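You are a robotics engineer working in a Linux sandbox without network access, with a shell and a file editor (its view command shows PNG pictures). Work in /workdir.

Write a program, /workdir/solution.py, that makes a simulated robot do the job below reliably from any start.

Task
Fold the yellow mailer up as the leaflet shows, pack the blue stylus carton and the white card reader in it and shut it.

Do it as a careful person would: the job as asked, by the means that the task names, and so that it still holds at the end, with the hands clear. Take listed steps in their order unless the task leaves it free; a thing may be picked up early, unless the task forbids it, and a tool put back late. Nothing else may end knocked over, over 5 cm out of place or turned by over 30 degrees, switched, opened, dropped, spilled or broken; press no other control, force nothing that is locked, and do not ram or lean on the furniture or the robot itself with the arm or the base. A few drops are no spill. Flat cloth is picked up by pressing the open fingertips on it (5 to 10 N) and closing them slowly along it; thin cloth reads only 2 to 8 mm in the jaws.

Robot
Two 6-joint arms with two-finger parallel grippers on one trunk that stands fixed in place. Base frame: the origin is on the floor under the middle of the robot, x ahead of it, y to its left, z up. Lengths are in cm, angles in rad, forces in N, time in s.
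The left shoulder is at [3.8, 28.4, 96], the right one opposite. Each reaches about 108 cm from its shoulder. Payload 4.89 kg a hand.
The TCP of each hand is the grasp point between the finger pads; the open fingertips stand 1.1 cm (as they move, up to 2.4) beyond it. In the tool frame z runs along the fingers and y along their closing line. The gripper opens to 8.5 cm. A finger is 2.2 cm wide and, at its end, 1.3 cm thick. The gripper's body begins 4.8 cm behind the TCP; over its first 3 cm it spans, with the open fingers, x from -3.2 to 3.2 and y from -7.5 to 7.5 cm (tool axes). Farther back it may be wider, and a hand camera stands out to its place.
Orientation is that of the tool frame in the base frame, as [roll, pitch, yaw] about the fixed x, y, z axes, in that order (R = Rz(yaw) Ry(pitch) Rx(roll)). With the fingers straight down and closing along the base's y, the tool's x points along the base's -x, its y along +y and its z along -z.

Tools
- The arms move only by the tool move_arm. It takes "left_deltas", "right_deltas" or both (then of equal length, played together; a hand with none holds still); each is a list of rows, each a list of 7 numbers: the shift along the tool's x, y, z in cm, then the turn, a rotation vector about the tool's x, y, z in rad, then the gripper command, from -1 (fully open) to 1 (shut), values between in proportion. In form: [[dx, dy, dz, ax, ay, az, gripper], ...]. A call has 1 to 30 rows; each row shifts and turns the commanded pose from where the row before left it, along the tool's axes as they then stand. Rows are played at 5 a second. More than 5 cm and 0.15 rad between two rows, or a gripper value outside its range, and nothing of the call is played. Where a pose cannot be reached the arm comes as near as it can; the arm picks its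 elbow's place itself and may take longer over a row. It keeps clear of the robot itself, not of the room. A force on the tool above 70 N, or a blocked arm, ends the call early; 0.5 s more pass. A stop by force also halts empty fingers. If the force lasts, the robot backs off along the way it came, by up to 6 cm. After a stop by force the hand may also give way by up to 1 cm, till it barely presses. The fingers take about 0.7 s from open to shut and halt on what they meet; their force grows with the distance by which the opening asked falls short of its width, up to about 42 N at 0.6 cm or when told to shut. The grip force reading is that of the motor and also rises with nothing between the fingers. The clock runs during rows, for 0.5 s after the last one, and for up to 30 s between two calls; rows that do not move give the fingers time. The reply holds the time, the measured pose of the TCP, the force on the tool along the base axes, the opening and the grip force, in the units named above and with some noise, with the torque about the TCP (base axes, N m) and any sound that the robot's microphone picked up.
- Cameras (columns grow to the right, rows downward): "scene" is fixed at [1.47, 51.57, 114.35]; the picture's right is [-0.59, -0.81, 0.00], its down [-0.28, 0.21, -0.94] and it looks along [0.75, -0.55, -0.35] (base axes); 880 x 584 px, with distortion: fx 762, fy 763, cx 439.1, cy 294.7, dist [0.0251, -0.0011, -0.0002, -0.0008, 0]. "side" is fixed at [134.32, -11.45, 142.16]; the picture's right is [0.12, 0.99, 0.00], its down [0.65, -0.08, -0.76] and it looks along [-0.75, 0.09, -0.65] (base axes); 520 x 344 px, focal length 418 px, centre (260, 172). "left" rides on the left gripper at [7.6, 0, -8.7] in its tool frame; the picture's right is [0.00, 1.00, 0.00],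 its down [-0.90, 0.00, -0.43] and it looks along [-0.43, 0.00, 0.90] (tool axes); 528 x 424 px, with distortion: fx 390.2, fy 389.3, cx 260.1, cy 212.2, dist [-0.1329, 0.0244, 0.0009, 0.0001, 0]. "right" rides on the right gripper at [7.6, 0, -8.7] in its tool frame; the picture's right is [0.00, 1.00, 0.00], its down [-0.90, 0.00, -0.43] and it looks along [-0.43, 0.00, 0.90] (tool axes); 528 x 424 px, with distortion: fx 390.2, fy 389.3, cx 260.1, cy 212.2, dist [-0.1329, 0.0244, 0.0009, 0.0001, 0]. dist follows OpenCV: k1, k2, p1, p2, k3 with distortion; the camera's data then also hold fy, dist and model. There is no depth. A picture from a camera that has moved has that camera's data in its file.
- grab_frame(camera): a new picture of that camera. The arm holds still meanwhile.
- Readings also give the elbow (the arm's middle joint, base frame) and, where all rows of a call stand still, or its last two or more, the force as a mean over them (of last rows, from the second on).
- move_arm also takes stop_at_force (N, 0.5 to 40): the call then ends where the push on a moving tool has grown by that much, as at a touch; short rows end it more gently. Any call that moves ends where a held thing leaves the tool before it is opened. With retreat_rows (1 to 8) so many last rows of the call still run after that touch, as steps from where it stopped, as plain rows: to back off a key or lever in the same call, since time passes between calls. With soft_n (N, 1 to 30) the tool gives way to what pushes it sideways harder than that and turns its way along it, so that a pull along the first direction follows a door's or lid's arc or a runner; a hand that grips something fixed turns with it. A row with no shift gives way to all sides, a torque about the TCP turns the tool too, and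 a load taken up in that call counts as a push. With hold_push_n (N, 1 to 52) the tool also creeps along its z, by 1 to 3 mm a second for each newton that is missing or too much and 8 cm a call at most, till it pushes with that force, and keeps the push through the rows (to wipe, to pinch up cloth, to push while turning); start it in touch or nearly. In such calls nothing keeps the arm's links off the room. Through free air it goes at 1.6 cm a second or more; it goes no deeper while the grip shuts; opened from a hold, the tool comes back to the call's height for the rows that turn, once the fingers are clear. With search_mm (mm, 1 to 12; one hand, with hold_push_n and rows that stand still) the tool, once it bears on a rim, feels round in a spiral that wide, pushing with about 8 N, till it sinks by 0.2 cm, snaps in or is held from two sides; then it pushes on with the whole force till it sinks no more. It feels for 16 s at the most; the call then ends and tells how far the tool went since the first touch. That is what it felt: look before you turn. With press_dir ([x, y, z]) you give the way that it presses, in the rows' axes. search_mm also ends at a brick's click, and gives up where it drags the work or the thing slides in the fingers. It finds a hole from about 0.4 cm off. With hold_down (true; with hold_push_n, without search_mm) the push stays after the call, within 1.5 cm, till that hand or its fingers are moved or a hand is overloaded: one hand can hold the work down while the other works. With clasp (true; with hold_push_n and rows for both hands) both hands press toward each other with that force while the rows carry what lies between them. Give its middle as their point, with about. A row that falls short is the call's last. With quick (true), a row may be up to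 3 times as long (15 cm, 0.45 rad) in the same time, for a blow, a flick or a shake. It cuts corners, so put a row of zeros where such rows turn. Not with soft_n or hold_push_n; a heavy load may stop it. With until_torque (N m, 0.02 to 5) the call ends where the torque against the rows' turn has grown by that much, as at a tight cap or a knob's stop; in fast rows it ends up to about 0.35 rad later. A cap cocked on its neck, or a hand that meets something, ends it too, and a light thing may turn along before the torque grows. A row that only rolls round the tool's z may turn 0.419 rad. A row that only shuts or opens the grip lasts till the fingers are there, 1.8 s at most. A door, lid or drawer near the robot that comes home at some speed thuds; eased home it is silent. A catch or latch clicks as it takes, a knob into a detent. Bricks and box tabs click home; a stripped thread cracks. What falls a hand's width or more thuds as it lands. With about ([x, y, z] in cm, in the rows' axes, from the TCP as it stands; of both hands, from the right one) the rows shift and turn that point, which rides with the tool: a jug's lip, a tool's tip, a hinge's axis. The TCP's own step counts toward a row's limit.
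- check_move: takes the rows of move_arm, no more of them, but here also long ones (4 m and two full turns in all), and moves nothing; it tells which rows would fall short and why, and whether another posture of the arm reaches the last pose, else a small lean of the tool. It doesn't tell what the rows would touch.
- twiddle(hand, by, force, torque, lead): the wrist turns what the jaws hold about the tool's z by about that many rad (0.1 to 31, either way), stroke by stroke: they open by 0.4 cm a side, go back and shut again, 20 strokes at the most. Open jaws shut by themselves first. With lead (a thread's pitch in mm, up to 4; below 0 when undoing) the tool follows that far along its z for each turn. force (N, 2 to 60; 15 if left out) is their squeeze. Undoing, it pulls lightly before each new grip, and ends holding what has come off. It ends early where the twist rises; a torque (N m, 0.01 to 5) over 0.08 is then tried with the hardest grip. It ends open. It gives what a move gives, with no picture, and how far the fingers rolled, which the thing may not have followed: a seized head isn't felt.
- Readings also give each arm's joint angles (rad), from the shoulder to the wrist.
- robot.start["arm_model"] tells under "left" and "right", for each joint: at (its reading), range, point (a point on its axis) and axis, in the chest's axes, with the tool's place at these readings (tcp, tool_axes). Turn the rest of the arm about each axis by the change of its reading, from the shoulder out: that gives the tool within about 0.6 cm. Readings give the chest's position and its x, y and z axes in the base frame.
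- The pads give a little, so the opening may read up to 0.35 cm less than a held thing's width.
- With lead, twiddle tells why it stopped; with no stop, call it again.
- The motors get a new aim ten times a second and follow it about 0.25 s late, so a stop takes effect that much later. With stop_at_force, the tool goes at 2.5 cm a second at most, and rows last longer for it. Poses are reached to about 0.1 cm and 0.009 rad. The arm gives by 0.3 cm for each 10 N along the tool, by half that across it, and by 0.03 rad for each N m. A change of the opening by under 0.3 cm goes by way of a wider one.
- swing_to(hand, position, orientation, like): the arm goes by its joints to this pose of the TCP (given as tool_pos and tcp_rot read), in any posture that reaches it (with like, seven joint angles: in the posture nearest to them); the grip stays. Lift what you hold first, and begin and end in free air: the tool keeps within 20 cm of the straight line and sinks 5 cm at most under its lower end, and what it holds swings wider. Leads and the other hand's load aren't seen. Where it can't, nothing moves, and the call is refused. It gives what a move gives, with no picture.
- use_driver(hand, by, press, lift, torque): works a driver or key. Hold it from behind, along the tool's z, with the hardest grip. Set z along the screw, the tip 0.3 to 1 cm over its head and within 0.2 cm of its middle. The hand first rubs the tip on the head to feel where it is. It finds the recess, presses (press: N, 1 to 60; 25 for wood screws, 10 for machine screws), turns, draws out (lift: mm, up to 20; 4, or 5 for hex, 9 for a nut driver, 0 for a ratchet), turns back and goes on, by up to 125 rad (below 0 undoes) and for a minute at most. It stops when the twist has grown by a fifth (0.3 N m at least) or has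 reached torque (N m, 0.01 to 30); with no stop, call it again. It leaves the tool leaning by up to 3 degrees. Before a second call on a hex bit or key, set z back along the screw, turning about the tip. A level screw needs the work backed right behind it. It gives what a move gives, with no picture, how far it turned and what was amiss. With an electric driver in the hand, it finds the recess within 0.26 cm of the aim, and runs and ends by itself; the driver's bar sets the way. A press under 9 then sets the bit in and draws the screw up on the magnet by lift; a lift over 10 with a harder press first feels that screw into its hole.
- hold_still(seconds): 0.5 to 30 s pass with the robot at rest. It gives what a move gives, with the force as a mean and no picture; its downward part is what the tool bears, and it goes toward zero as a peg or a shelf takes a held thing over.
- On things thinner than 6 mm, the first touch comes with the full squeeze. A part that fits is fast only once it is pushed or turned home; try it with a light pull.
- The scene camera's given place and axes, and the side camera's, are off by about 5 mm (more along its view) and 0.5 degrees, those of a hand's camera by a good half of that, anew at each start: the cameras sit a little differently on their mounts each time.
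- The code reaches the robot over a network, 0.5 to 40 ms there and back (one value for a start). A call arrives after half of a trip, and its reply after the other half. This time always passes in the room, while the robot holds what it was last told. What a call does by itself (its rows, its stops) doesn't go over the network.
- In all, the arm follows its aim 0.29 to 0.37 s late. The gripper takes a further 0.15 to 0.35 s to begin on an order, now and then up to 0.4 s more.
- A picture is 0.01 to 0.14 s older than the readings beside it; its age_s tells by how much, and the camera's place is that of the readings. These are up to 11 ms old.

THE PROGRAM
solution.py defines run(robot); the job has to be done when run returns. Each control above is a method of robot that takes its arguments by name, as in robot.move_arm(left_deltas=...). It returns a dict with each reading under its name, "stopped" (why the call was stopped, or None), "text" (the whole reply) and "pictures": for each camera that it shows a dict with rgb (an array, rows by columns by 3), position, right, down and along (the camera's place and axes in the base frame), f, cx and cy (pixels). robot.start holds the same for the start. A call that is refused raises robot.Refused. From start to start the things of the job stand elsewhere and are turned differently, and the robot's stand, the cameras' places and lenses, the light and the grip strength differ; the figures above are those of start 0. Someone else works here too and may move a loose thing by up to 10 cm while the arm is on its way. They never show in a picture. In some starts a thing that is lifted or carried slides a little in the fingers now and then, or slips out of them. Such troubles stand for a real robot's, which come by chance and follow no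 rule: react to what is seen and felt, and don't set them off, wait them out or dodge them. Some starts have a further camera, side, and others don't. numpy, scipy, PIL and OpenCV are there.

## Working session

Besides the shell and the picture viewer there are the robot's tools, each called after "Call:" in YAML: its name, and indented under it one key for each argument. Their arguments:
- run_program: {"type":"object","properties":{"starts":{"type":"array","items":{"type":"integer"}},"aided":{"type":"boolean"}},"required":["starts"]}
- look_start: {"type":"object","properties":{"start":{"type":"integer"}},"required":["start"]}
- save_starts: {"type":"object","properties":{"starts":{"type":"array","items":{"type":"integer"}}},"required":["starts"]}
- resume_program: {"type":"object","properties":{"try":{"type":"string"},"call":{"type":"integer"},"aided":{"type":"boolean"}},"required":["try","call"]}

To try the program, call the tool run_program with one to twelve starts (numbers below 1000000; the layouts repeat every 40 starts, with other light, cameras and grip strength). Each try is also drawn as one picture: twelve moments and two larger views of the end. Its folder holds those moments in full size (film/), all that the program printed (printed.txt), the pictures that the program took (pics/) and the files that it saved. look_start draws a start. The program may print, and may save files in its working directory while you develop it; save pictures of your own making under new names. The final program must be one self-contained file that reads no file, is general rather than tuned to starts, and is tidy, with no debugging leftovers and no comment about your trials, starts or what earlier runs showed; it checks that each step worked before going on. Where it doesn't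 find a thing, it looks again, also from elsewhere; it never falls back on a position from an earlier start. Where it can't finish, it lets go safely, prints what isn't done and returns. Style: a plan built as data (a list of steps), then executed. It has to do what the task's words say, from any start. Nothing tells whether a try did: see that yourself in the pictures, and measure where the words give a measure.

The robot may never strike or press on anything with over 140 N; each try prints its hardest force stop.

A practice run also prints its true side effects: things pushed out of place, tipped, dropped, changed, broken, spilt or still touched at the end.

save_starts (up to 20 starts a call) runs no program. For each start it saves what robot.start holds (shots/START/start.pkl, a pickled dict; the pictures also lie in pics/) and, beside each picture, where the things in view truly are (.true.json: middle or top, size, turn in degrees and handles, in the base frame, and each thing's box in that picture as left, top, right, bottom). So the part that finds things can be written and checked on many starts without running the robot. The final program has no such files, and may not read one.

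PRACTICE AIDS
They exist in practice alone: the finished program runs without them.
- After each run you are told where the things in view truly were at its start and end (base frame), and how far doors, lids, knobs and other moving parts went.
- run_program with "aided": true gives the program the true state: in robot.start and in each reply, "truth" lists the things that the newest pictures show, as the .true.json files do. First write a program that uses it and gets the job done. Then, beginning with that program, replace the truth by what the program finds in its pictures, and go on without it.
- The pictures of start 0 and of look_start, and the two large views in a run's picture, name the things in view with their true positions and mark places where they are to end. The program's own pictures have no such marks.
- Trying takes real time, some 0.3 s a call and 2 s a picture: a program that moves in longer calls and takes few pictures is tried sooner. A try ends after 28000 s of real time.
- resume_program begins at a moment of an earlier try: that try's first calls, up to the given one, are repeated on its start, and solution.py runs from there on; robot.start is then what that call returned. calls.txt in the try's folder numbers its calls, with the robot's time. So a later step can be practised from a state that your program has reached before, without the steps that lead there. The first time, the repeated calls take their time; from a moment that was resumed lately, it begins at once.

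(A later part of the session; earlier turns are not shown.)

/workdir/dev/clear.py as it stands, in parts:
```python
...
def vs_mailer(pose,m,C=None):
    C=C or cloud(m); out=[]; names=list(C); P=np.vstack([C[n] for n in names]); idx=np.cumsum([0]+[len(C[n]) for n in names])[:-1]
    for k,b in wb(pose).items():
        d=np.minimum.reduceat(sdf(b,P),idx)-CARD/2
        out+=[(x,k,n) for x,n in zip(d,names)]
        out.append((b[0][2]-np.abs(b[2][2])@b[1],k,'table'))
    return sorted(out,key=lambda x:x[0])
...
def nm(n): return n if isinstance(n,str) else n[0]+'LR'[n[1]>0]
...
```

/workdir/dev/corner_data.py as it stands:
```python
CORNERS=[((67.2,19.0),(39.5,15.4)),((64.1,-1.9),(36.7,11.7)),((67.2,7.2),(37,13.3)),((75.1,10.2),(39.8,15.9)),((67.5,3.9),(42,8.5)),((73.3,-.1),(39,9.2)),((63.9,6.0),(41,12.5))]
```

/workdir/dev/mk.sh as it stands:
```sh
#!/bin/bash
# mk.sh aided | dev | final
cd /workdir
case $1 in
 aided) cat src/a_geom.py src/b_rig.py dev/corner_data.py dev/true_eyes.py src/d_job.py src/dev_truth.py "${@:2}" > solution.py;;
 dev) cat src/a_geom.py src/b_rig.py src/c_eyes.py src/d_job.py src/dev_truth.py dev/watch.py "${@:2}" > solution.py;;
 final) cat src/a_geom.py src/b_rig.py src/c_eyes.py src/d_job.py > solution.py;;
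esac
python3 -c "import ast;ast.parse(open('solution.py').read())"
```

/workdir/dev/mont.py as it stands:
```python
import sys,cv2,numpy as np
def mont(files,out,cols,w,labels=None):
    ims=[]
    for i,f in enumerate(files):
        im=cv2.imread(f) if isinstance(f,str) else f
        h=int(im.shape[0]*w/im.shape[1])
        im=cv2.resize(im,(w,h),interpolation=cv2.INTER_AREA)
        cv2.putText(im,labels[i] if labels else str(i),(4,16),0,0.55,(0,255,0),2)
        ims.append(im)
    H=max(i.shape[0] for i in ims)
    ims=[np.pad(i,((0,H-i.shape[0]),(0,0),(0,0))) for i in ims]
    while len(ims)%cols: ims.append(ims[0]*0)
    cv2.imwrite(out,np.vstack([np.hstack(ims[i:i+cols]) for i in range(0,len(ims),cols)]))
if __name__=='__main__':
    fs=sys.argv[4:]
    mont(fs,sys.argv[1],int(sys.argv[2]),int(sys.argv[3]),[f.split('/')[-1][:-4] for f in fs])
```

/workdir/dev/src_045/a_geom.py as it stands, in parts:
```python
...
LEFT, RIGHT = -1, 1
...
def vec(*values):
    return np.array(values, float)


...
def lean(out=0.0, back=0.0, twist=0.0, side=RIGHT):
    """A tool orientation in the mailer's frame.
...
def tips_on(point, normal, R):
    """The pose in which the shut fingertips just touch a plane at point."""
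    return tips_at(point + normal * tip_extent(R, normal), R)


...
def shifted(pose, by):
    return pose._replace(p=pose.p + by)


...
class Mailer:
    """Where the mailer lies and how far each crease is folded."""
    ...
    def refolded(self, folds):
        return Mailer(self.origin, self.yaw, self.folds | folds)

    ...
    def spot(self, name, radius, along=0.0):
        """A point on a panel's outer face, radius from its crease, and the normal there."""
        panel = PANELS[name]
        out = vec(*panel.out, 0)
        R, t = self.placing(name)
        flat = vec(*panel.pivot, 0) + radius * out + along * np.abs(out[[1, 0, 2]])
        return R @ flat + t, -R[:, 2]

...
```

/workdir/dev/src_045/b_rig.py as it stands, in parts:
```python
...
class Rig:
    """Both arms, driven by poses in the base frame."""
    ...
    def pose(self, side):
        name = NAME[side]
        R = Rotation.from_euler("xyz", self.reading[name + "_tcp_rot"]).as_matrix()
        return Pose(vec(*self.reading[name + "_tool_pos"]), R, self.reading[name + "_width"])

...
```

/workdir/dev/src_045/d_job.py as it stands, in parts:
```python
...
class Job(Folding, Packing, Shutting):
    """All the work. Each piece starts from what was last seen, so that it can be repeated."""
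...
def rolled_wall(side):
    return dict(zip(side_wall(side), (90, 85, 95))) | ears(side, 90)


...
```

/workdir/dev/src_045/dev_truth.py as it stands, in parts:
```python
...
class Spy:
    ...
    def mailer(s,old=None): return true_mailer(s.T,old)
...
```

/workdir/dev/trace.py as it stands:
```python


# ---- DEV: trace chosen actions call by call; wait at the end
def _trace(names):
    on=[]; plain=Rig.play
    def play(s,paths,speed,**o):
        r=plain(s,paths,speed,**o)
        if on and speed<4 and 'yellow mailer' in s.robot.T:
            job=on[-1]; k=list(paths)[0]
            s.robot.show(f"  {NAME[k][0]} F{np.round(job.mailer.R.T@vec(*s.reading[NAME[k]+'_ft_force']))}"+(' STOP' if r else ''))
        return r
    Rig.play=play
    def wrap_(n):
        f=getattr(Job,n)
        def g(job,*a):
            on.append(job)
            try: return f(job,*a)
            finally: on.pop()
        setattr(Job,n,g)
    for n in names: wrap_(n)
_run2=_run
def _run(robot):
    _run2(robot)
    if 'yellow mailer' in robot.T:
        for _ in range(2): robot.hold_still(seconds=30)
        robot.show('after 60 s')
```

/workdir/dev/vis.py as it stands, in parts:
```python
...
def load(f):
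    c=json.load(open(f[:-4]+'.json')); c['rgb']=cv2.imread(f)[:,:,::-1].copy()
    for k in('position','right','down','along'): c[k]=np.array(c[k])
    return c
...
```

View /tmp/m.png

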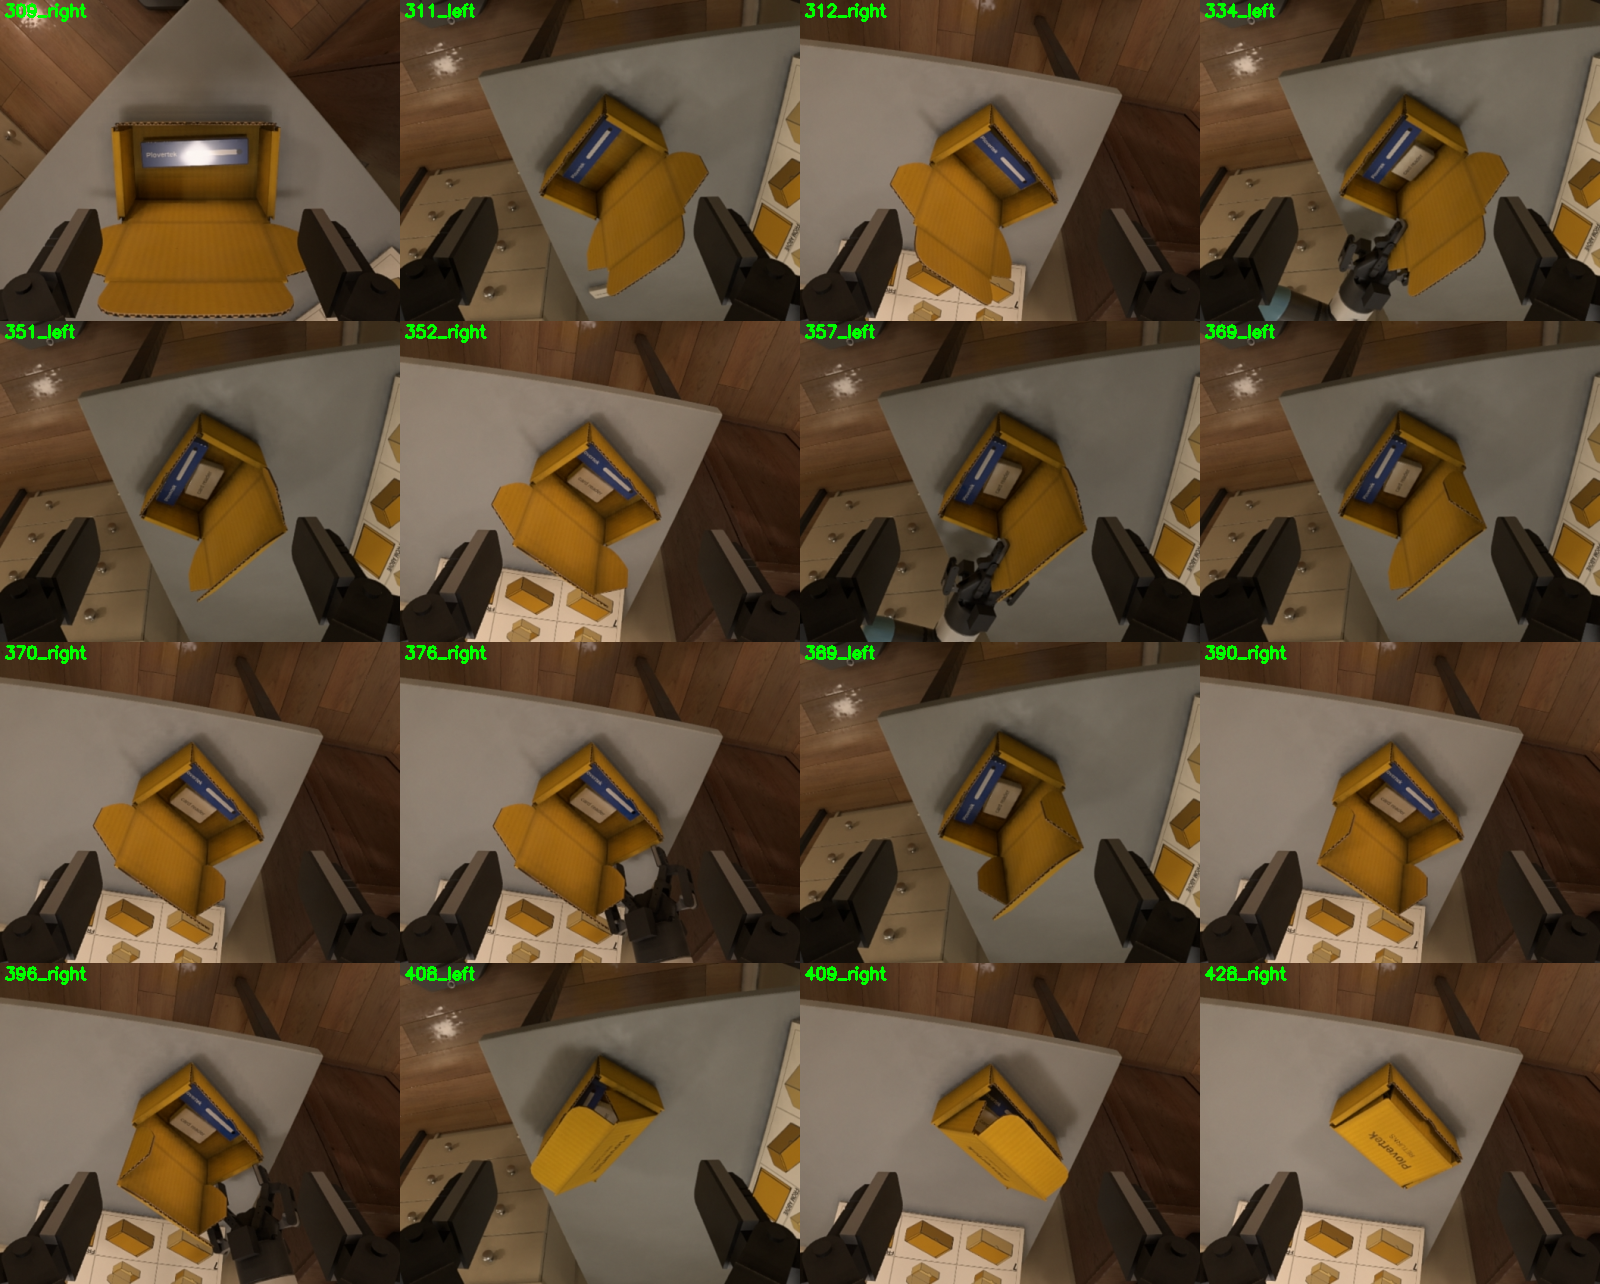

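```bash
cd /workdir && cat dev/res.py dev/mkres.py; cat dev/res_data.py | cut -c1-400; sed -n 283,304p runs/045_start52/calls.txt | tr '\n' ';'; echo; for s in 51 54 55 56 57; do echo $s; grep grab runs/045_start$s/calls.txt | tail -18 | awk '{printf "%s(%s) ",$1,$2}'; echo; done
```

```text
def resumed(robot,trace=0):
    spy=robot; job=Job(spy); spy.grab_frame(camera='scene'); job.eyes.errors={k:np.array(v) for k,v in RES['errors'].items()}
    for k in NAME: job.rig.picture(k)
    job.mailer=Mailer(*RES['mailer']); job.bench=Mailer((*RES['bench'],job.mailer.origin[2]),-90); job.corner=vec(*RES['corner']); job.eyes.calibrated=any(job.eyes.errors[1])
    job.places={i:Place(vec(*RES['T'][n]['centre'][:2],RES['T'][n]['foot_top_z'][1]),RES['T'][n]['yaw']) for i,n in((CARTON,'blue stylus carton'),(READER,'white card reader'))}
    spy.T=RES['T']|spy.T
    for i,p in job.places.items():
        if norm(p.middle-job.mailer.origin)<6: job.stowed[i]=Place(job.mailer.R.T@(p.middle-job.mailer.origin),wrap(p.yaw-job.mailer.yaw,180))
    spy.show('resumed')
    def note(tag):
        spy.grab_frame(camera='scene'); spy.show(f' {tag} F'+' '.join(str(np.round(job.mailer.R.T@job.rig.force(k))) for k in NAME)+f' w{job.rig.pose(RIGHT).width:.1f}')
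    job.note=note
    if trace:
        plain=Rig.play
        def play(s,paths,speed,**o):
            n=len(next(iter(paths.values())))
            if n<=max(trace,4) or 'hold_push_n' in o or speed>2: return plain(s,paths,speed,**o)
            for i in range(0,n,trace):
                r=plain(s,{k:p[i:i+trace] for k,p in paths.items()},speed,**o); note(f's{i}')
                if r: return r
        Rig.play=play
    return job,spy
"""mkres.py RUN N: state at spy call N -> dev/res_data.py; prints the try's call number"""
from data import *
import re
run,N=sys.argv[1],int(sys.argv[2]); L=pickle.load(open(f'/workdir/runs/{run}/log.pkl','rb'))
es=[e for e in L if e['kind']=='refit']; e=[e for e in es if e['n']<=N][-1]; nx=[x for x in es if x['n']>N]
m=true_mailer(e['T']); mm=(list(map(float,m.origin)),m.yaw,m.folds)
c=[float(x) for x in re.search(r'corner \[(.*)\]',open(f'/workdir/runs/{run}/printed.txt').read())[1].split()]
T={k:v for k,v in e['T'].items()}
open('/workdir/dev/res_data.py','w').write('\nRES='+repr(dict(errors={k:list(map(float,v)) for k,v in e['errors'].items()},mailer=mm,corner=c,bench=[min(62,c[0]+19.5),c[1]+.5],T=T))+'\n')
print('state from',e['n'],e['t'])

RES={'errors': {-1: [-0.37626515770716096, -0.1251220029514568, -0.1814268263281913, 0.05714959122238865, 0.4154212546069759, -0.29805749825649025], 1: [0.22619539797425242, 0.18889857737927787, 0.17013968172423724, -0.1767357337529726, -0.02009053295090405, 0.031163590075776983]}, 'mailer': ([59.9, 16.5, 74.0], -90.0, {'front': 83.8, 'back': 87.1, 'lid': -0.1, 'tuck': 71.5, ('front ear', -1): 89.
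283 711.4 s grab_frame;284 715.1 s move_arm;285 717.4 s move_arm;286 719.0 s move_arm;287 719.0 s grab_frame;288 722.3 s move_arm;289 726.6 s move_arm;290 729.0 s move_arm;291 730.9 s move_arm;292 733.8 s move_arm;293 738.5 s move_arm;294 741.0 s move_arm;295 743.9 s move_arm;296 747.8 s move_arm;297 750.5 s move_arm;298 751.9 s move_arm;299 754.6 s move_arm;300 756.1 s move_arm;301 759.2 s move_arm;302 762.3 s move_arm;303 762.3 s grab_frame;304 762.3 s grab_frame;
51
245(617.2) 251(631.1) 253(634.8) 254(634.8) 256(637.9) 261(648.0) 268(664.6) 270(668.4) 271(668.5) 275(676.1) 291(719.2) 292(719.2) 297(729.9) 310(761.3) 311(761.3) 316(770.9) 328(805.4) 329(805.4) 
54
263(669.2) 269(681.1) 274(691.5) 281(707.8) 283(711.5) 284(711.5) 288(719.3) 304(762.5) 305(762.6) 309(774.8) 321(806.6) 322(806.6) 327(818.0) 340(849.5) 341(849.5) 346(860.0) 358(895.1) 359(895.1) 
55
262(656.5) 264(660.3) 265(660.4) 267(663.5) 273(674.5) 278(685.4) 285(701.7) 287(705.6) 288(705.6) 292(713.1) 308(755.5) 309(755.5) 314(767.2) 327(797.4) 328(797.4) 333(807.4) 345(842.6) 346(842.6) 
56
281(700.9) 287(714.8) 289(718.4) 290(718.5) 292(721.8) 297(731.6) 304(748.2) 306(752.2) 307(752.3) 311(759.8) 327(802.8) 328(802.8) 333(814.5) 347(846.3) 348(846.4) 354(857.4) 366(892.7) 367(892.7) 
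57
252(618.5) 254(622.2) 255(622.2) 257(625.2) 263(640.2) 268(649.0) 275(665.1) 277(668.9) 278(669.0) 282(676.4) 298(718.6) 299(718.6) 304(729.6) 317(760.2) 318(760.3) 323(770.1) 335(804.8) 336(804.8) 
```

View /workdir/runs/045_start52/film/09_734s.png

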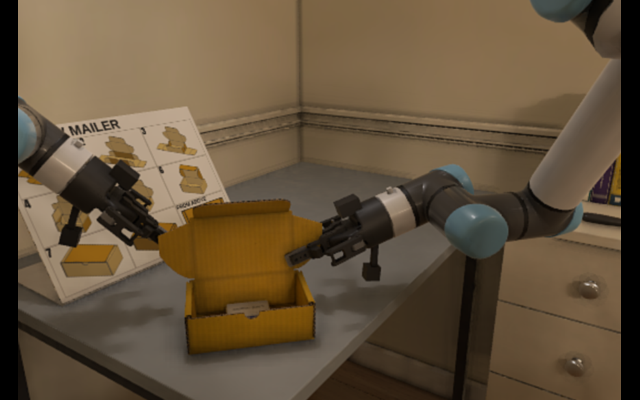

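```bash
cd /workdir/runs/045_start54/pics && python3 /workdir/dev/mont.py /tmp/m.png 4 400 $(ls *.png | tail -16)
```

```text
(no output)
```

View /tmp/m.png

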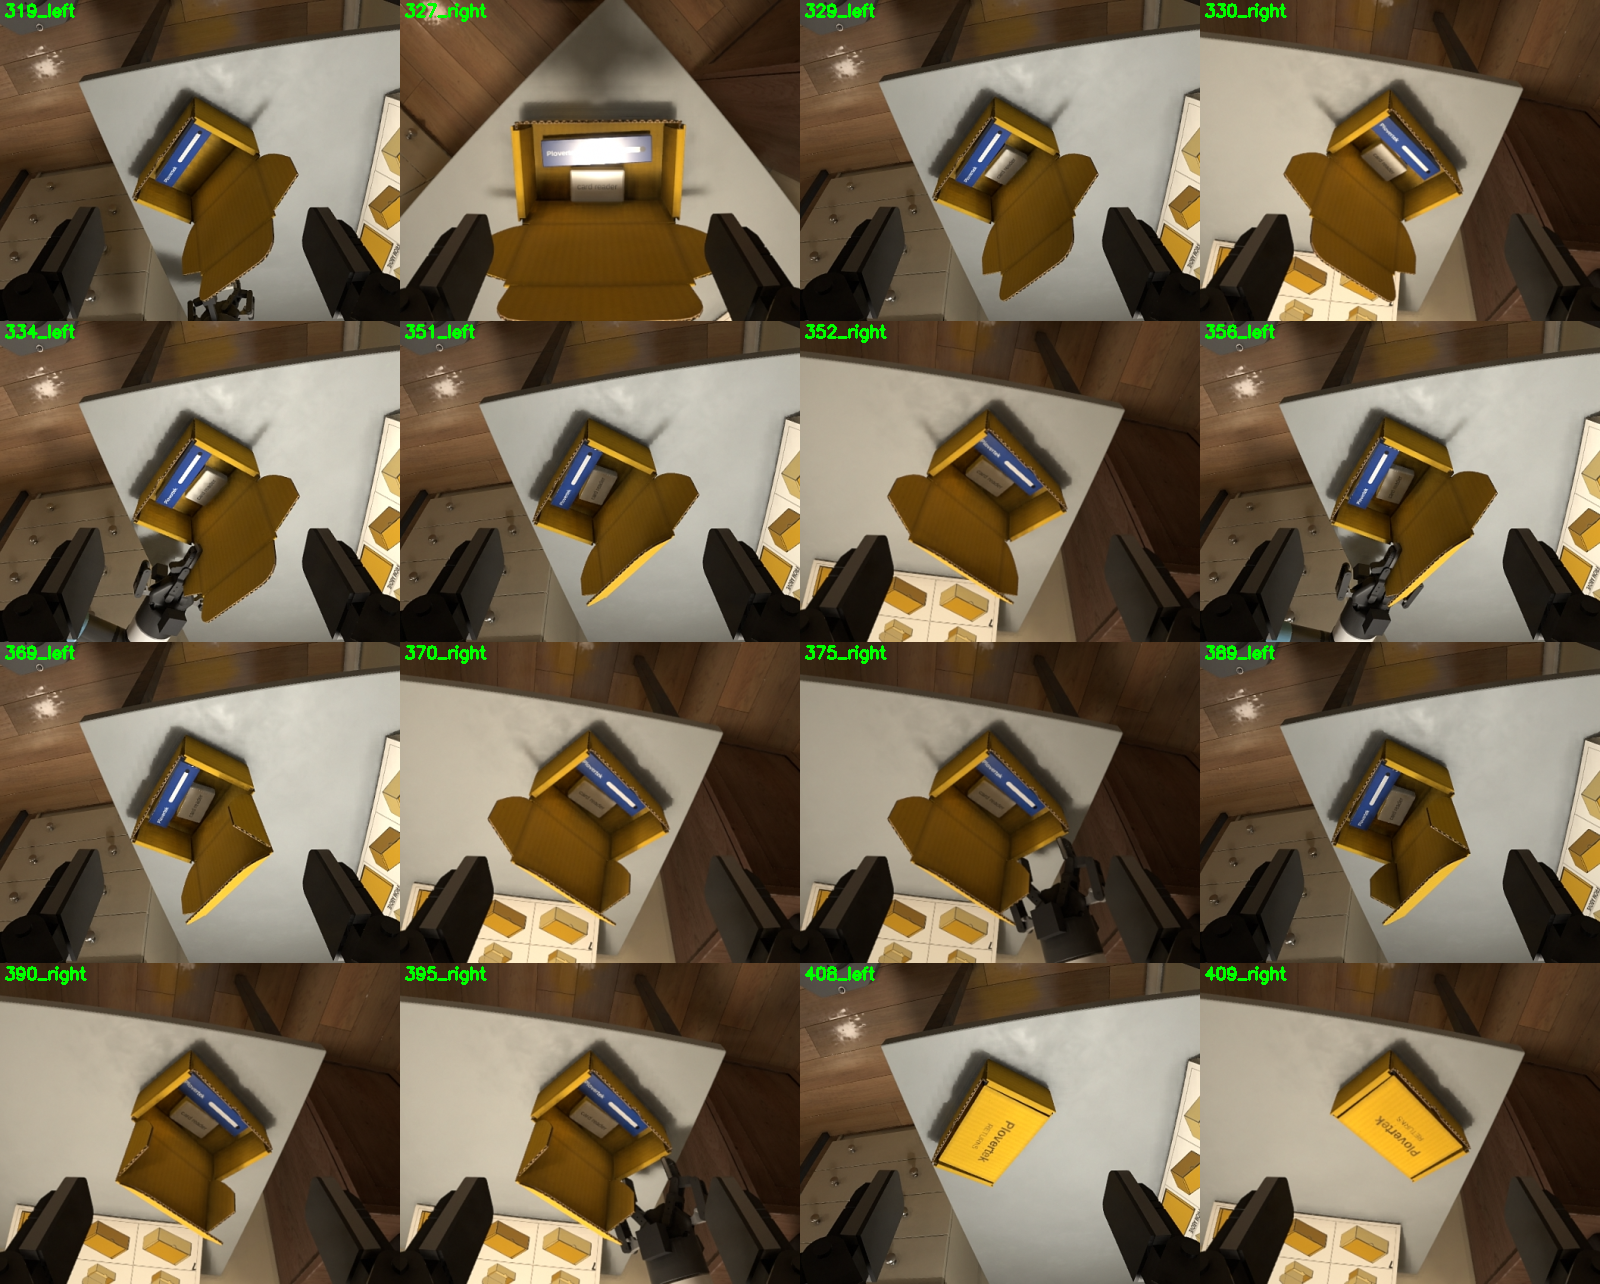

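```bash
cd /workdir
cat > dev/x2.py <<'E'
_trace(['fold_tuck_and_wing','shut'])
_ft=Job.fold_tuck_and_wing
def _ft2(s,side):
    spy=s.rig.robot; plain=Rig.play
    def play(r,paths,speed,**o):
        out=plain(r,paths,speed,**o); spy.grab_frame(camera='scene')
        print('      R',np.round(s.mailer.R.T@vec(*r.reading['right_ft_force'])),f"w{r.pose(RIGHT).width:.2f} L w{r.pose(LEFT).width:.2f}",*(np.round(spy.T[k]['centre'],1) for k in('blue stylus carton','white card reader')))
        return out
    Rig.play=play
    try: return _ft(s,side)
    finally: Rig.play=plain
Job.fold_tuck_and_wing=_ft2
E
dev/mk.sh dev dev/trace.py dev/x2.py
```

```text
(no output)
```

Call:
run_program:
  starts: [52]
  aided: true

```text
start 52: the program ran to its end; ended at 910 s after 355 calls; force stops 0; side effects: none; picture: runs/046_start52/film.png
truly, at the start (base frame, cm): yellow mailer middle [67.7, 2.1, 74.1], turned 170.0 degrees; blue stylus carton middle [88.4, -10.8, 74.8], turned 49.0 degrees; yellow mailer inside top [67.6, 1.7, 74.3], turned 170.0 degrees; white card reader middle [87.8, -28.4, 74.8], turned 59.0 degrees; yellow mailer right front ear middle [58.5, 11.7, 74.1], turned to -0.0 degrees (shut 90.0, open 0.0); yellow mailer right wall top middle [52.9, 4.7, 74.1], turned to -0.0 degrees (shut 90.0, open 0.0); yellow mailer right inner wall middle [49.9, 5.2, 74.1], turned to 0.0 degrees (shut 90.0, open 0.0); yellow mailer right outer wall middle [56.1, 4.1, 74.1], turned to -0.0 degrees (shut 90.0, open 0.0); yellow mailer tuck flap middle [63.6, -21.1, 74.1], turned to -0.0 degrees (shut 90.0, open 0.0); yellow mailer front wall middle [69.1, 10.0, 74.1], turned to 0.0 degrees (shut 90.0, open 0.0); magnifying glass middle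 [66.5, -63.7, 82.9], turned -131.0 degrees; yellow mailer right back ear middle [55.8, -3.9, 74.1], turned to 0.0 degrees (shut 90.0, open 0.0); yellow mailer left lid wing middle [74.6, -15.4, 74.1], turned to 0.0 degrees (shut 90.0, open 0.0); yellow mailer lid middle [64.9, -13.7, 74.1], turned to -0.0 degrees (shut 90.0, open 0.0); paperback middle [89.5, -66.9, 90.9], turned -135.0 degrees; yellow mailer back wall middle [66.3, -5.9, 74.1], turned to -0.0 degrees (shut 90.0, open 0.0)
truly, at the end (base frame, cm): yellow mailer middle [60.0, 8.9, 74.1], turned -91.0 degrees; blue stylus carton middle [57.9, 8.4, 75.1], turned 89.0 degrees; yellow mailer inside top [60.4, 8.9, 74.3], turned -91.0 degrees; white card reader middle [62.4, 8.8, 75.1], turned 92.0 degrees; yellow mailer left wall top middle [60.2, 17.4, 80.0], turned to 88.9 degrees (shut 90.0, open 0.0); yellow mailer right wall top middle [59.8, 0.3, 80.0], turned to 88.7 degrees (shut 90.0, open 0.0); yellow mailer left front ear middle [57.0, 17.5, 77.1], turned to 89.4 degrees (shut 90.0, open 0.0); yellow mailer right front ear middle [56.6, 0.4, 77.1], turned to 89.4 degrees (shut 90.0, open 0.0); yellow mailer left lid wing middle [60.3, 16.6, 77.6], turned to 88.9 degrees (shut 90.0, open 0.0); yellow mailer right lid wing middle [59.9, 1.1, 77.6], turned to 88.9 degrees (shut 90.0, open 0.0); yellow mailer left outer wall middle [60.2, 17.7, 77.1], turned to 89.5 degrees (shut 90.0, open 0.0); yellow mailer right outer wall middle [59.8, 0.0, 77.1], turned to 89.5 degrees (shut 90.0, open 0.0); yellow mailer left inner wall middle [60.2, 17.0, 77.1], turned to 90.4 degrees (shut 90.0, open 0.0); yellow mailer right inner wall middle [59.8, 0.7, 77.1], turned to 90.5 degrees (shut 90.0, open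 0.0); yellow mailer lid middle [60.0, 8.9, 79.7], turned to 91.3 degrees (shut 90.0, open 0.0); yellow mailer front wall middle [54.5, 9.0, 77.0], turned to 83.6 degrees (shut 90.0, open 0.0)
truly, parts that move: yellow mailer right front ear turns from 90 (shut) to 0 (open) degrees: -0 at the start, -64.5 to 153.2 on the way, 89.4 at the end; yellow mailer right wall top turns from 90 (shut) to 0 (open) degrees: -0 at the start, -0.3 to 91.6 on the way, 88.7 at the end; yellow mailer right inner wall turns from 90 (shut) to 0 (open) degrees: 0 at the start, 0 to 138.5 on the way, 90.5 at the end; yellow mailer right outer wall turns from 90 (shut) to 0 (open) degrees: -0 at the start, -5.4 to 90.5 on the way, 89.5 at the end; yellow mailer tuck flap turns from 90 (shut) to 0 (open) degrees: -0 at the start, -3.5 to 115.8 on the way, 88.1 at the end; yellow mailer front wall turns from 90 (shut) to 0 (open) degrees: 0 at the start, 0 to 157 on the way, 83.6 at the end; yellow mailer right back ear turns from 90 (shut) to 0 (open) degrees: 0 at the start, -23.6 to 151.5 on the way, 89.4 at the end; yellow mailer left lid wing turns from 90 (shut) to 0 (open) degrees: 0 at the start, 0 to 140.9 on the way, 88.9 at the end
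9
   eye#205 2 a0.87 d(0.01,0.16,-0.02,-0.1) feL83/89
#210 t547  innerL=91
#216 t562  innerR=28 @ 59.7 9.0 74.1 -92.0 0
   ! 225 heard: click
#237 t617  feR=89 beR=89 outerR=90 topR=92 innerR=88
    offset 0.15 true [0.32 0.01 2.15] 0
    stylus [59.2  8.7 76. ] 89.0 own [ 0.21 -0.6   2.  ]
    stylus [58.2  8.7 76. ] 88.0 own [ 0.23 -1.6   2.  ]
    card r [62.6  8.9 75.9] 89.0 own [-0.05  2.8   1.9 ]
      R [ 0.  0. -0.] w4.00 L w8.54 [58.2  8.7 75.1] [62.6  8.9 75.1]
#281 t710   r F[ 1. -1.  0.] 
      R [ 1. -1.  0.] w4.00 L w8.54 [58.2  8.7 75.1] [62.6  8.9 75.1]
#283 t712   r F[0. 0. 0.] 
      R [0. 0. 0.] w0.35 L w8.54 [58.2  8.7 75.1] [62.6  8.9 75.1]
      R [ 0. -0.  0.] w0.31 L w0.00 [58.2  8.7 75.1] [62.6  8.9 75.1]
#288 t720   l F[-0.  1.  6.] tuck=116 @ 59.6 8.8 74.2 -90.0 0
      R [ 1. -0.  1.] w0.32 L w0.00 [58.   8.6 75.2] [62.4  8.8 75.1]
#290 t722   l F[-0.  0. -1.] tuck=60
      R [ 0.  0. -1.] w0.29 L w0.00 [58.1  8.7 75.2] [62.6  8.8 75.1]
      R [-0.  0.  0.] w0.29 L w0.00 [58.1  8.7 75.1] [62.6  8.9 75.1]
      R [ 8. -0.  0.] w0.29 L w0.00 [58.3  8.5 75.2] [62.7  8.6 75.1]
#296 t732   l F[-37.  -7.   7.] wingL=15 wingR=18 @ 58.2 5.9 74.5 -74.0 2
      R [34.  7.  1.] w0.72 L w0.00 [56.7  5.2 75.5] [60.9  6.6 75.5]
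#298 t734   l F[-1.  2.  1.] wingL=16 wingR=10 @ 58.7 7.9 74.2 -82.0 0
      R [ 1. -1.  2.] w0.46 L w3.99 [56.7  7.2 75.2] [61.1  8.2 75.1]
#300 t736   l F[-2.  0.  0.] wingL=141 wingR=2 @ 59.7 8.7 74.2 -90.0 0
      R [2. 0. 1.] w0.31 L w4.02 [57.6  8.2 75.2] [62.   8.6 75.1]
#302 t740   l F[ 1. -0.  0.] wingL=89
      R [-1.  0. -0.] w0.28 L w6.27 [57.7  8.4 75.2] [62.1  8.7 75.1]
#304 t743   l F[-1.  0.  0.] 
      R [-0.  0.  0.] w0.28 L w7.02 [57.7  8.4 75.2] [62.1  8.7 75.1]
      R [ 0.  1. -0.] w0.28 L w7.02 [57.7  8.4 75.2] [62.1  8.7 75.1]
      R [-1. -0. -0.] w0.28 L w8.36 [57.7  8.4 75.2] [62.1  8.7 75.1]
#310 t749   r F[ 0.  0. -0.] 
      R [ 0.  0. -0.] w4.02 L w8.36 [57.7  8.4 75.1] [62.1  8.7 75.1]
#312 t752   r F[ 0. -1. -0.] 
      R [ 0. -1. -0.] w4.02 L w8.36 [57.7  8.4 75.1] [62.1  8.7 75.1]
#335 t798  back=86 topR=89 innerR=90 wingR=88
#337 t806   l F[-0.  0. -0.] 
#338 t807   l F[-0.  0.  1.] 
#339 t809   l F[-1. -4. 30.] 
#342 t818   r F[-1.  1.  2.] back=91 lid=38
#344 t829   r F[-1.  0.  2.] lid=86 tuck=92 @ 60.0 8.9 74.1 -91.0 0
#345 t834   r F[ 2. -2. 14.] lid=92 tuck=88
#346 t835   r F[ 0. -0.  1.] 
#349 t841   l F[0. 0. 0.] 
The mailer is folded, packed and shut.
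#355 t910 after 60 s
```

```bash
cd /workdir && ls runs/046_start52/pics | grep scene.png | tr '\n' ' '; sed -n 1,60p dev/clear.py; OMP_NUM_THREADS=1 python3 - <<'E'
import sys; sys.path[:0]=['/workdir/dev']
import pickle
L=pickle.load(open('runs/046_start52/log.pkl','rb'))
for e in L:
    if e['kind']=='refit' and 270<e['n']<320:
        T=e['T']; print(e['n'],'before',[round(x,2) for x in e['before'][0]],round(e['before'][1],1),{k:round(v,1) for k,v in e['before'][2].items() if k in('back','lid','tuck',('wing',-1))},'| true',T['yellow mailer']['centre'],T['yellow mailer']['yaw'],[T[k]['now'] for k in('back wall','lid','tuck flap','left lid wing')])
E
```

```text
000_scene.png 326_scene.png 328_scene.png 330_scene.png 333_scene.png 335_scene.png 337_scene.png 339_scene.png 341_scene.png 343_scene.png 345_scene.png 347_scene.png 349_scene.png 351_scene.png 353_scene.png 355_scene.png 357_scene.png 359_scene.png import sys,pickle; sys.path.insert(0,'/workdir/src')
from a_geom import *
import numpy as np
np.set_printoptions(precision=2,suppress=True,linewidth=150)
def boxes(w):
    t=tip_reach(w); B={}
    def add(n,x,y,z,R=None,c=None): B[n]=(np.array([np.mean(x),np.mean(y),np.mean(z)]) if c is None else c,np.abs([x[1]-x[0],y[1]-y[0],z[1]-z[0]])/2,np.eye(3) if R is None else R)
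    for s,n in((1,'+'),(-1,'-')):
        add('pad'+n,(-1.1,1.1),(s*w/2,s*(w/2+.75)),(t-3.75,t))
        add('pad_b'+n,(-1.1,1.1),(s*(w/2+.7),s*(w/2+1.3)),(t-3.9,t-.7))
        add('knuckle'+n,(-1.35,1.35),(s*w/2,s*(w/2+3.0)),(t-5.5,t-4.1))
        a=np.array([0,s*(w/2+.9),t-4.4]); b=np.array([0,s*1.3,-8.1]); d=unit(a-b)
        add('link'+n,(-1.95,1.95),(-.65,.65),(0,norm(a-b)+1.2),np.column_stack([X,np.cross(d,X),d]),(a+b)/2)
        add('outer'+n,(-1.7,1.7),(s*5.9,s*7.4),(-9.2,-3.5))
    add('palm0',(-1.5,1.5),(-2.6,2.6),(-6.5,-4.8)); add('palm',(-2,2),(-6,6),(-9.3,-6.5))
    for k in range(2):
        add(f'body{k}',(-3.3,3.3),(-3.3,3.3),(-20,-8.8),turn(Z,45*k))
        add(f'wrist{k}',(-4.2,4.2),(-4.2,4.2),(-30,-18.5),turn(Z,45*k))
    add('cam',(-1.4,1.4),(-1.4,1.4),(-1.4,1.4),turn(Y,-25),np.array([7.9,0,-9.6])); add('stick',(3,7),(-.7,.7),(-12,-10))
    add('box',(-5.6,-3),(-1.6,1.6),(-11.7,-7.6))
    return B
_g=np.linspace(-1,1,7); _S=np.array([(a,b,c) for a in _g for b in _g for c in _g if max(abs(a),abs(b),abs(c))==1])
def wb(pose): return {n:(pose.p+pose.R@c,h,pose.R@R) for n,(c,h,R) in boxes(pose.width).items()}
def pts(b): return b[0]+(_S*b[1])@b[2].T
def sdf(b,P):
    q=np.abs((P-b[0])@b[2])-b[1]; return np.linalg.norm(np.maximum(q,0),axis=1)+np.minimum(q.max(1),0)
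_PP={}
for n,p in PANELS.items():
    o=np.array(p.outline,np.float32); g=np.array([(a,b) for a in np.arange(o[:,0].min(),o[:,0].max()+.01,.4) for b in np.arange(o[:,1].min(),o[:,1].max()+.01,.4) if cv2.pointPolygonTest(o,(float(a),float(b)),False)>=0])
    e=np.vstack([np.linspace(a,b,int(norm(a-b)/.25)+2) for a,b in zip(o,np.roll(o,-1,0))]); g=np.vstack([g,e]); _PP[n]=np.c_[g,np.full(len(g),CARD/2)]
def cloud(m):
    C={}
    for n in PANELS: R,t=m.placing(n); C[n]=_PP[n]@R.T+t
    return C
def vs_mailer(pose,m,C=None):
    C=C or cloud(m); out=[]; names=list(C); P=np.vstack([C[n] for n in names]); idx=np.cumsum([0]+[len(C[n]) for n in names])[:-1]
    for k,b in wb(pose).items():
        d=np.minimum.reduceat(sdf(b,P),idx)-CARD/2
        out+=[(x,k,n) for x,n in zip(d,names)]
        out.append((b[0][2]-np.abs(b[2][2])@b[1],k,'table'))
    return sorted(out,key=lambda x:x[0])
def vs_hand(a,b):
    A,B=wb(a),wb(b); kb=list(B); P=np.vstack([pts(B[k]) for k in kb]); best=(99,)
    for k,x in A.items():
        d=sdf(x,P); i=d.argmin()
        if d[i]<best[0]: best=(d[i],k,kb[i//len(_S)])
    return best
def nm(n): return n if isinstance(n,str) else n[0]+'LR'[n[1]>0]
def report(tag,pose,m,other=None,skip=(),n=3):
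    v=[x for x in vs_mailer(pose,m) if not(x[1].startswith('pad') and (x[2] in skip))]; seen=set(); o=[]
    for d,k,p in v:
        if p not in seen: seen.add(p); o.append(f'{k}/{nm(p)} {d:.1f}')
    s=' ; '.join(o[:n])
    if other is not None: d,a,b=vs_hand(pose,other); s+=f' || {a}/{b} {d:.1f}'
    print(tag,s)
exec(open('/workdir/dev/kin.py').read().replace('Rot.','Rotation.'))
_am=pickle.load(open('/workdir/shots/0/start.pkl','rb'))['arm_model']; KIN={s:Kin(_am[NAME[s]]) for s in NAME}
def reach(side,pose,origin=(60,12,74)):
    P=Mailer(origin,-90).to_base(pose); k=KIN[side]; q=k.at.copy(); p0,R0=k.fk(q)[:2]; w=rotvec(P.R@R0.T)
    for f in(.25,.5,.75,1): q,ok=k.ik(p0+(P.p-p0)*f,Rotation.from_rotvec(w*f).as_matrix()@R0,q)
278 before [np.float64(59.95), np.float64(8.95), np.float64(73.98)] 628.6 {'back': np.float64(85.8), 'lid': np.float64(-1.4), 'tuck': np.float64(23.8), ('wing', -1): 0.0} | true [59.8, 8.9, 74.1] -91.0 [84.1, 1.1, 21.5, 0.3]
285 before [np.float64(59.97), np.float64(8.93), np.float64(73.98)] 628.6 {'back': np.float64(85.6), 'lid': np.float64(-1.4), 'tuck': np.float64(24.0), ('wing', -1): 0.0} | true [59.8, 8.9, 74.1] -91.0 [84.1, 0.5, 21.5, 0.3]
316 before [np.float64(59.95), np.float64(8.95), np.float64(73.98)] 628.7 {'back': np.float64(85.2), 'lid': np.float64(-1.4), 'tuck': np.float64(24.1), ('wing', -1): 0.0} | true [59.8, 8.9, 74.1] -91.0 [84.1, 0.3, 59.6, 88.6]
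```

```bash
cd /workdir && python3 - <<'E'
from PIL import Image
ims=[Image.open(f'runs/046_start52/pics/{n}_scene.png').crop((200,230,600,530)).resize((640,480)) for n in (339,341)]
o=Image.new('RGB',(1280,480)); [o.paste(i,(640*k,0)) for k,i in enumerate(ims)]; o.save('/tmp/m.png')
E
cat > /tmp/w.py <<'E'
import sys; sys.path[:0]=['/workdir/src','/workdir/dev']
import clear as C
for f in('a_geom.py','b_rig.py','d_job.py'): exec(open('/workdir/src/'+f).read())
m=Mailer((0,0,0),0,{'front':84,'back':85,'lid':0,'tuck':60}|rolled_wall(1)|rolled_wall(-1))
side=-1; name=('wing',side)
def pushing(a,out=45,r=3.4,along=5.0,back=0): return tips_on(*m.refolded({name:a}).spot(name,r,along),lean(out,back,90,side))
def gap(p,mm): 
    v=C.vs_mailer(p,mm); return [(round(d,2),k,C.nm(n)) for d,k,n in v[:2]]
for d in(9,4,3,2,1,0): print('approach',d,gap(shifted(pushing(-20),d*side*X),m))
for kw in({},dict(out=60),dict(along=6),dict(r=3.9)):
  print(kw)
  for a in range(-40,131,20):
    # angle the wing really takes
    real=next(b for b in range(max(a,0)-10,180) if min(x[0] for x in C.vs_mailer(pushing(a,**kw),m.refolded({name:b})) if x[2]==name)>-.03)
    print('  ',a,real,gap(pushing(a,**kw),m.refolded({name:max(0,real)})))
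E
OMP_NUM_THREADS=1 python3 /tmp/w.py
```

```text
approach 9 [(np.float64(6.22), 'pad-', 'wingL'), (np.float64(6.49), 'pad+', 'wingL')]
approach 4 [(np.float64(1.95), 'pad_b-', 'wingL'), (np.float64(2.12), 'pad-', 'wingL')]
approach 3 [(np.float64(1.38), 'pad_b-', 'wingL'), (np.float64(1.87), 'pad-', 'wingL')]
approach 2 [(np.float64(1.23), 'pad_b-', 'wingL'), (np.float64(1.77), 'link-', 'wingL')]
approach 1 [(np.float64(1.08), 'knuckle-', 'wingL'), (np.float64(1.15), 'pad_b-', 'wingL')]
approach 0 [(np.float64(0.37), 'knuckle-', 'wingL'), (np.float64(0.95), 'link-', 'wingL')]
{}
   -40 -3 [(np.float64(0.25), 'knuckle-', 'wingL'), (np.float64(1.72), 'link-', 'wingL')]
   -20 -10 [(np.float64(0.37), 'knuckle-', 'wingL'), (np.float64(0.95), 'link-', 'wingL')]
   0 2 [(np.float64(0.04), 'pad_b-', 'wingL'), (np.float64(0.58), 'pad-', 'wingL')]
   20 18 [(np.float64(-0.03), 'pad_b-', 'wingL'), (np.float64(0.32), 'pad-', 'wingL')]
   40 38 [(np.float64(0.02), 'pad_b-', 'wingL'), (np.float64(0.13), 'pad-', 'wingL')]
   60 57 [(np.float64(0.01), 'pad-', 'wingL'), (np.float64(0.02), 'pad_b-', 'wingL')]
   80 78 [(np.float64(0.0), 'pad-', 'wingL'), (np.float64(0.08), 'pad+', 'wingL')]
   100 98 [(np.float64(-0.03), 'pad+', 'wingL'), (np.float64(0.05), 'pad-', 'wingL')]
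   120 120 [(np.float64(0.01), 'pad+', 'wingL'), (np.float64(0.21), 'pad_b+', 'wingL')]
{'out': 60}
   -40 -2 [(np.float64(0.19), 'knuckle-', 'wingL'), (np.float64(1.65), 'link-', 'wingL')]
   -20 -10 [(np.float64(0.64), 'knuckle-', 'wingL'), (np.float64(0.96), 'link-', 'wingL')]
   0 1 [(np.float64(0.02), 'pad_b-', 'wingL'), (np.float64(0.57), 'pad-', 'wingL')]
   20 19 [(np.float64(-0.02), 'pad_b-', 'wingL'), (np.float64(0.28), 'pad-', 'wingL')]
   40 39 [(np.float64(-0.01), 'pad_b-', 'wingL'), (np.float64(0.01), 'pad-', 'wingL')]
   60 58 [(np.float64(-0.03), 'pad-', 'wingL'), (np.float64(0.11), 'pad_b-', 'wingL')]
   80 80 [(np.float64(0.02), 'pad-', 'wingL'), (np.float64(0.17), 'pad+', 'wingL')]
   100 99 [(np.float64(0.01), 'pad+', 'wingL'), (np.float64(0.07), 'pad-', 'wingL')]
   120 118 [(np.float64(-0.03), 'pad+', 'wingL'), (np.float64(0.2), 'pad_b+', 'wingL')]
{'along': 6}
   -40 -10 [(np.float64(0.45), 'knuckle-', 'wingL'), (np.float64(1.85), 'link-', 'wingL')]
   -20 -10 [(np.float64(1.07), 'knuckle-', 'wingL'), (np.float64(1.19), 'pad_b-', 'wingL')]
   0 1 [(np.float64(0.0), 'pad_b-', 'wingL'), (np.float64(0.55), 'pad-', 'wingL')]
   20 20 [(np.float64(0.01), 'pad_b-', 'wingL'), (np.float64(0.41), 'pad-', 'wingL')]
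   40 39 [(np.float64(-0.0), 'pad_b-', 'wingL'), (np.float64(0.12), 'pad-', 'wingL')]
   60 59 [(np.float64(-0.0), 'pad-', 'wingL'), (np.float64(0.09), 'pad_b-', 'wingL')]
   80 80 [(np.float64(0.01), 'pad-', 'wingL'), (np.float64(0.16), 'pad+', 'wingL')]
   100 98 [(np.float64(-0.0), 'pad+', 'wingL'), (np.float64(0.02), 'pad-', 'wingL')]
   120 118 [(np.float64(-0.03), 'pad+', 'wingL'), (np.float64(0.16), 'pad_b+', 'wingL')]
{'r': 3.9}
   -40 -7 [(np.float64(0.59), 'knuckle-', 'wingL'), (np.float64(2.05), 'link-', 'wingL')]
   -20 -10 [(np.float64(0.69), 'knuckle-', 'wingL'), (np.float64(1.2), 'link-', 'wingL')]
   0 1 [(np.float64(-0.01), 'pad_b-', 'wingL'), (np.float64(0.53), 'pad-', 'wingL')]
   20 19 [(np.float64(-0.0), 'pad_b-', 'wingL'), (np.float64(0.36), 'pad-', 'wingL')]
   40 39 [(np.float64(0.02), 'pad_b-', 'wingL'), (np.float64(0.15), 'pad-', 'wingL')]
   60 58 [(np.float64(-0.0), 'pad-', 'wingL'), (np.float64(0.06), 'pad_b-', 'wingL')]
   80 78 [(np.float64(-0.0), 'pad-', 'wingL'), (np.float64(0.07), 'pad+', 'wingL')]
   100 99 [(np.float64(-0.0), 'pad+', 'wingL'), (np.float64(0.13), 'pad-', 'wingL')]
   120 118 [(np.float64(-0.02), 'pad+', 'wingL'), (np.float64(0.13), 'pad_b+', 'wingL')]
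```

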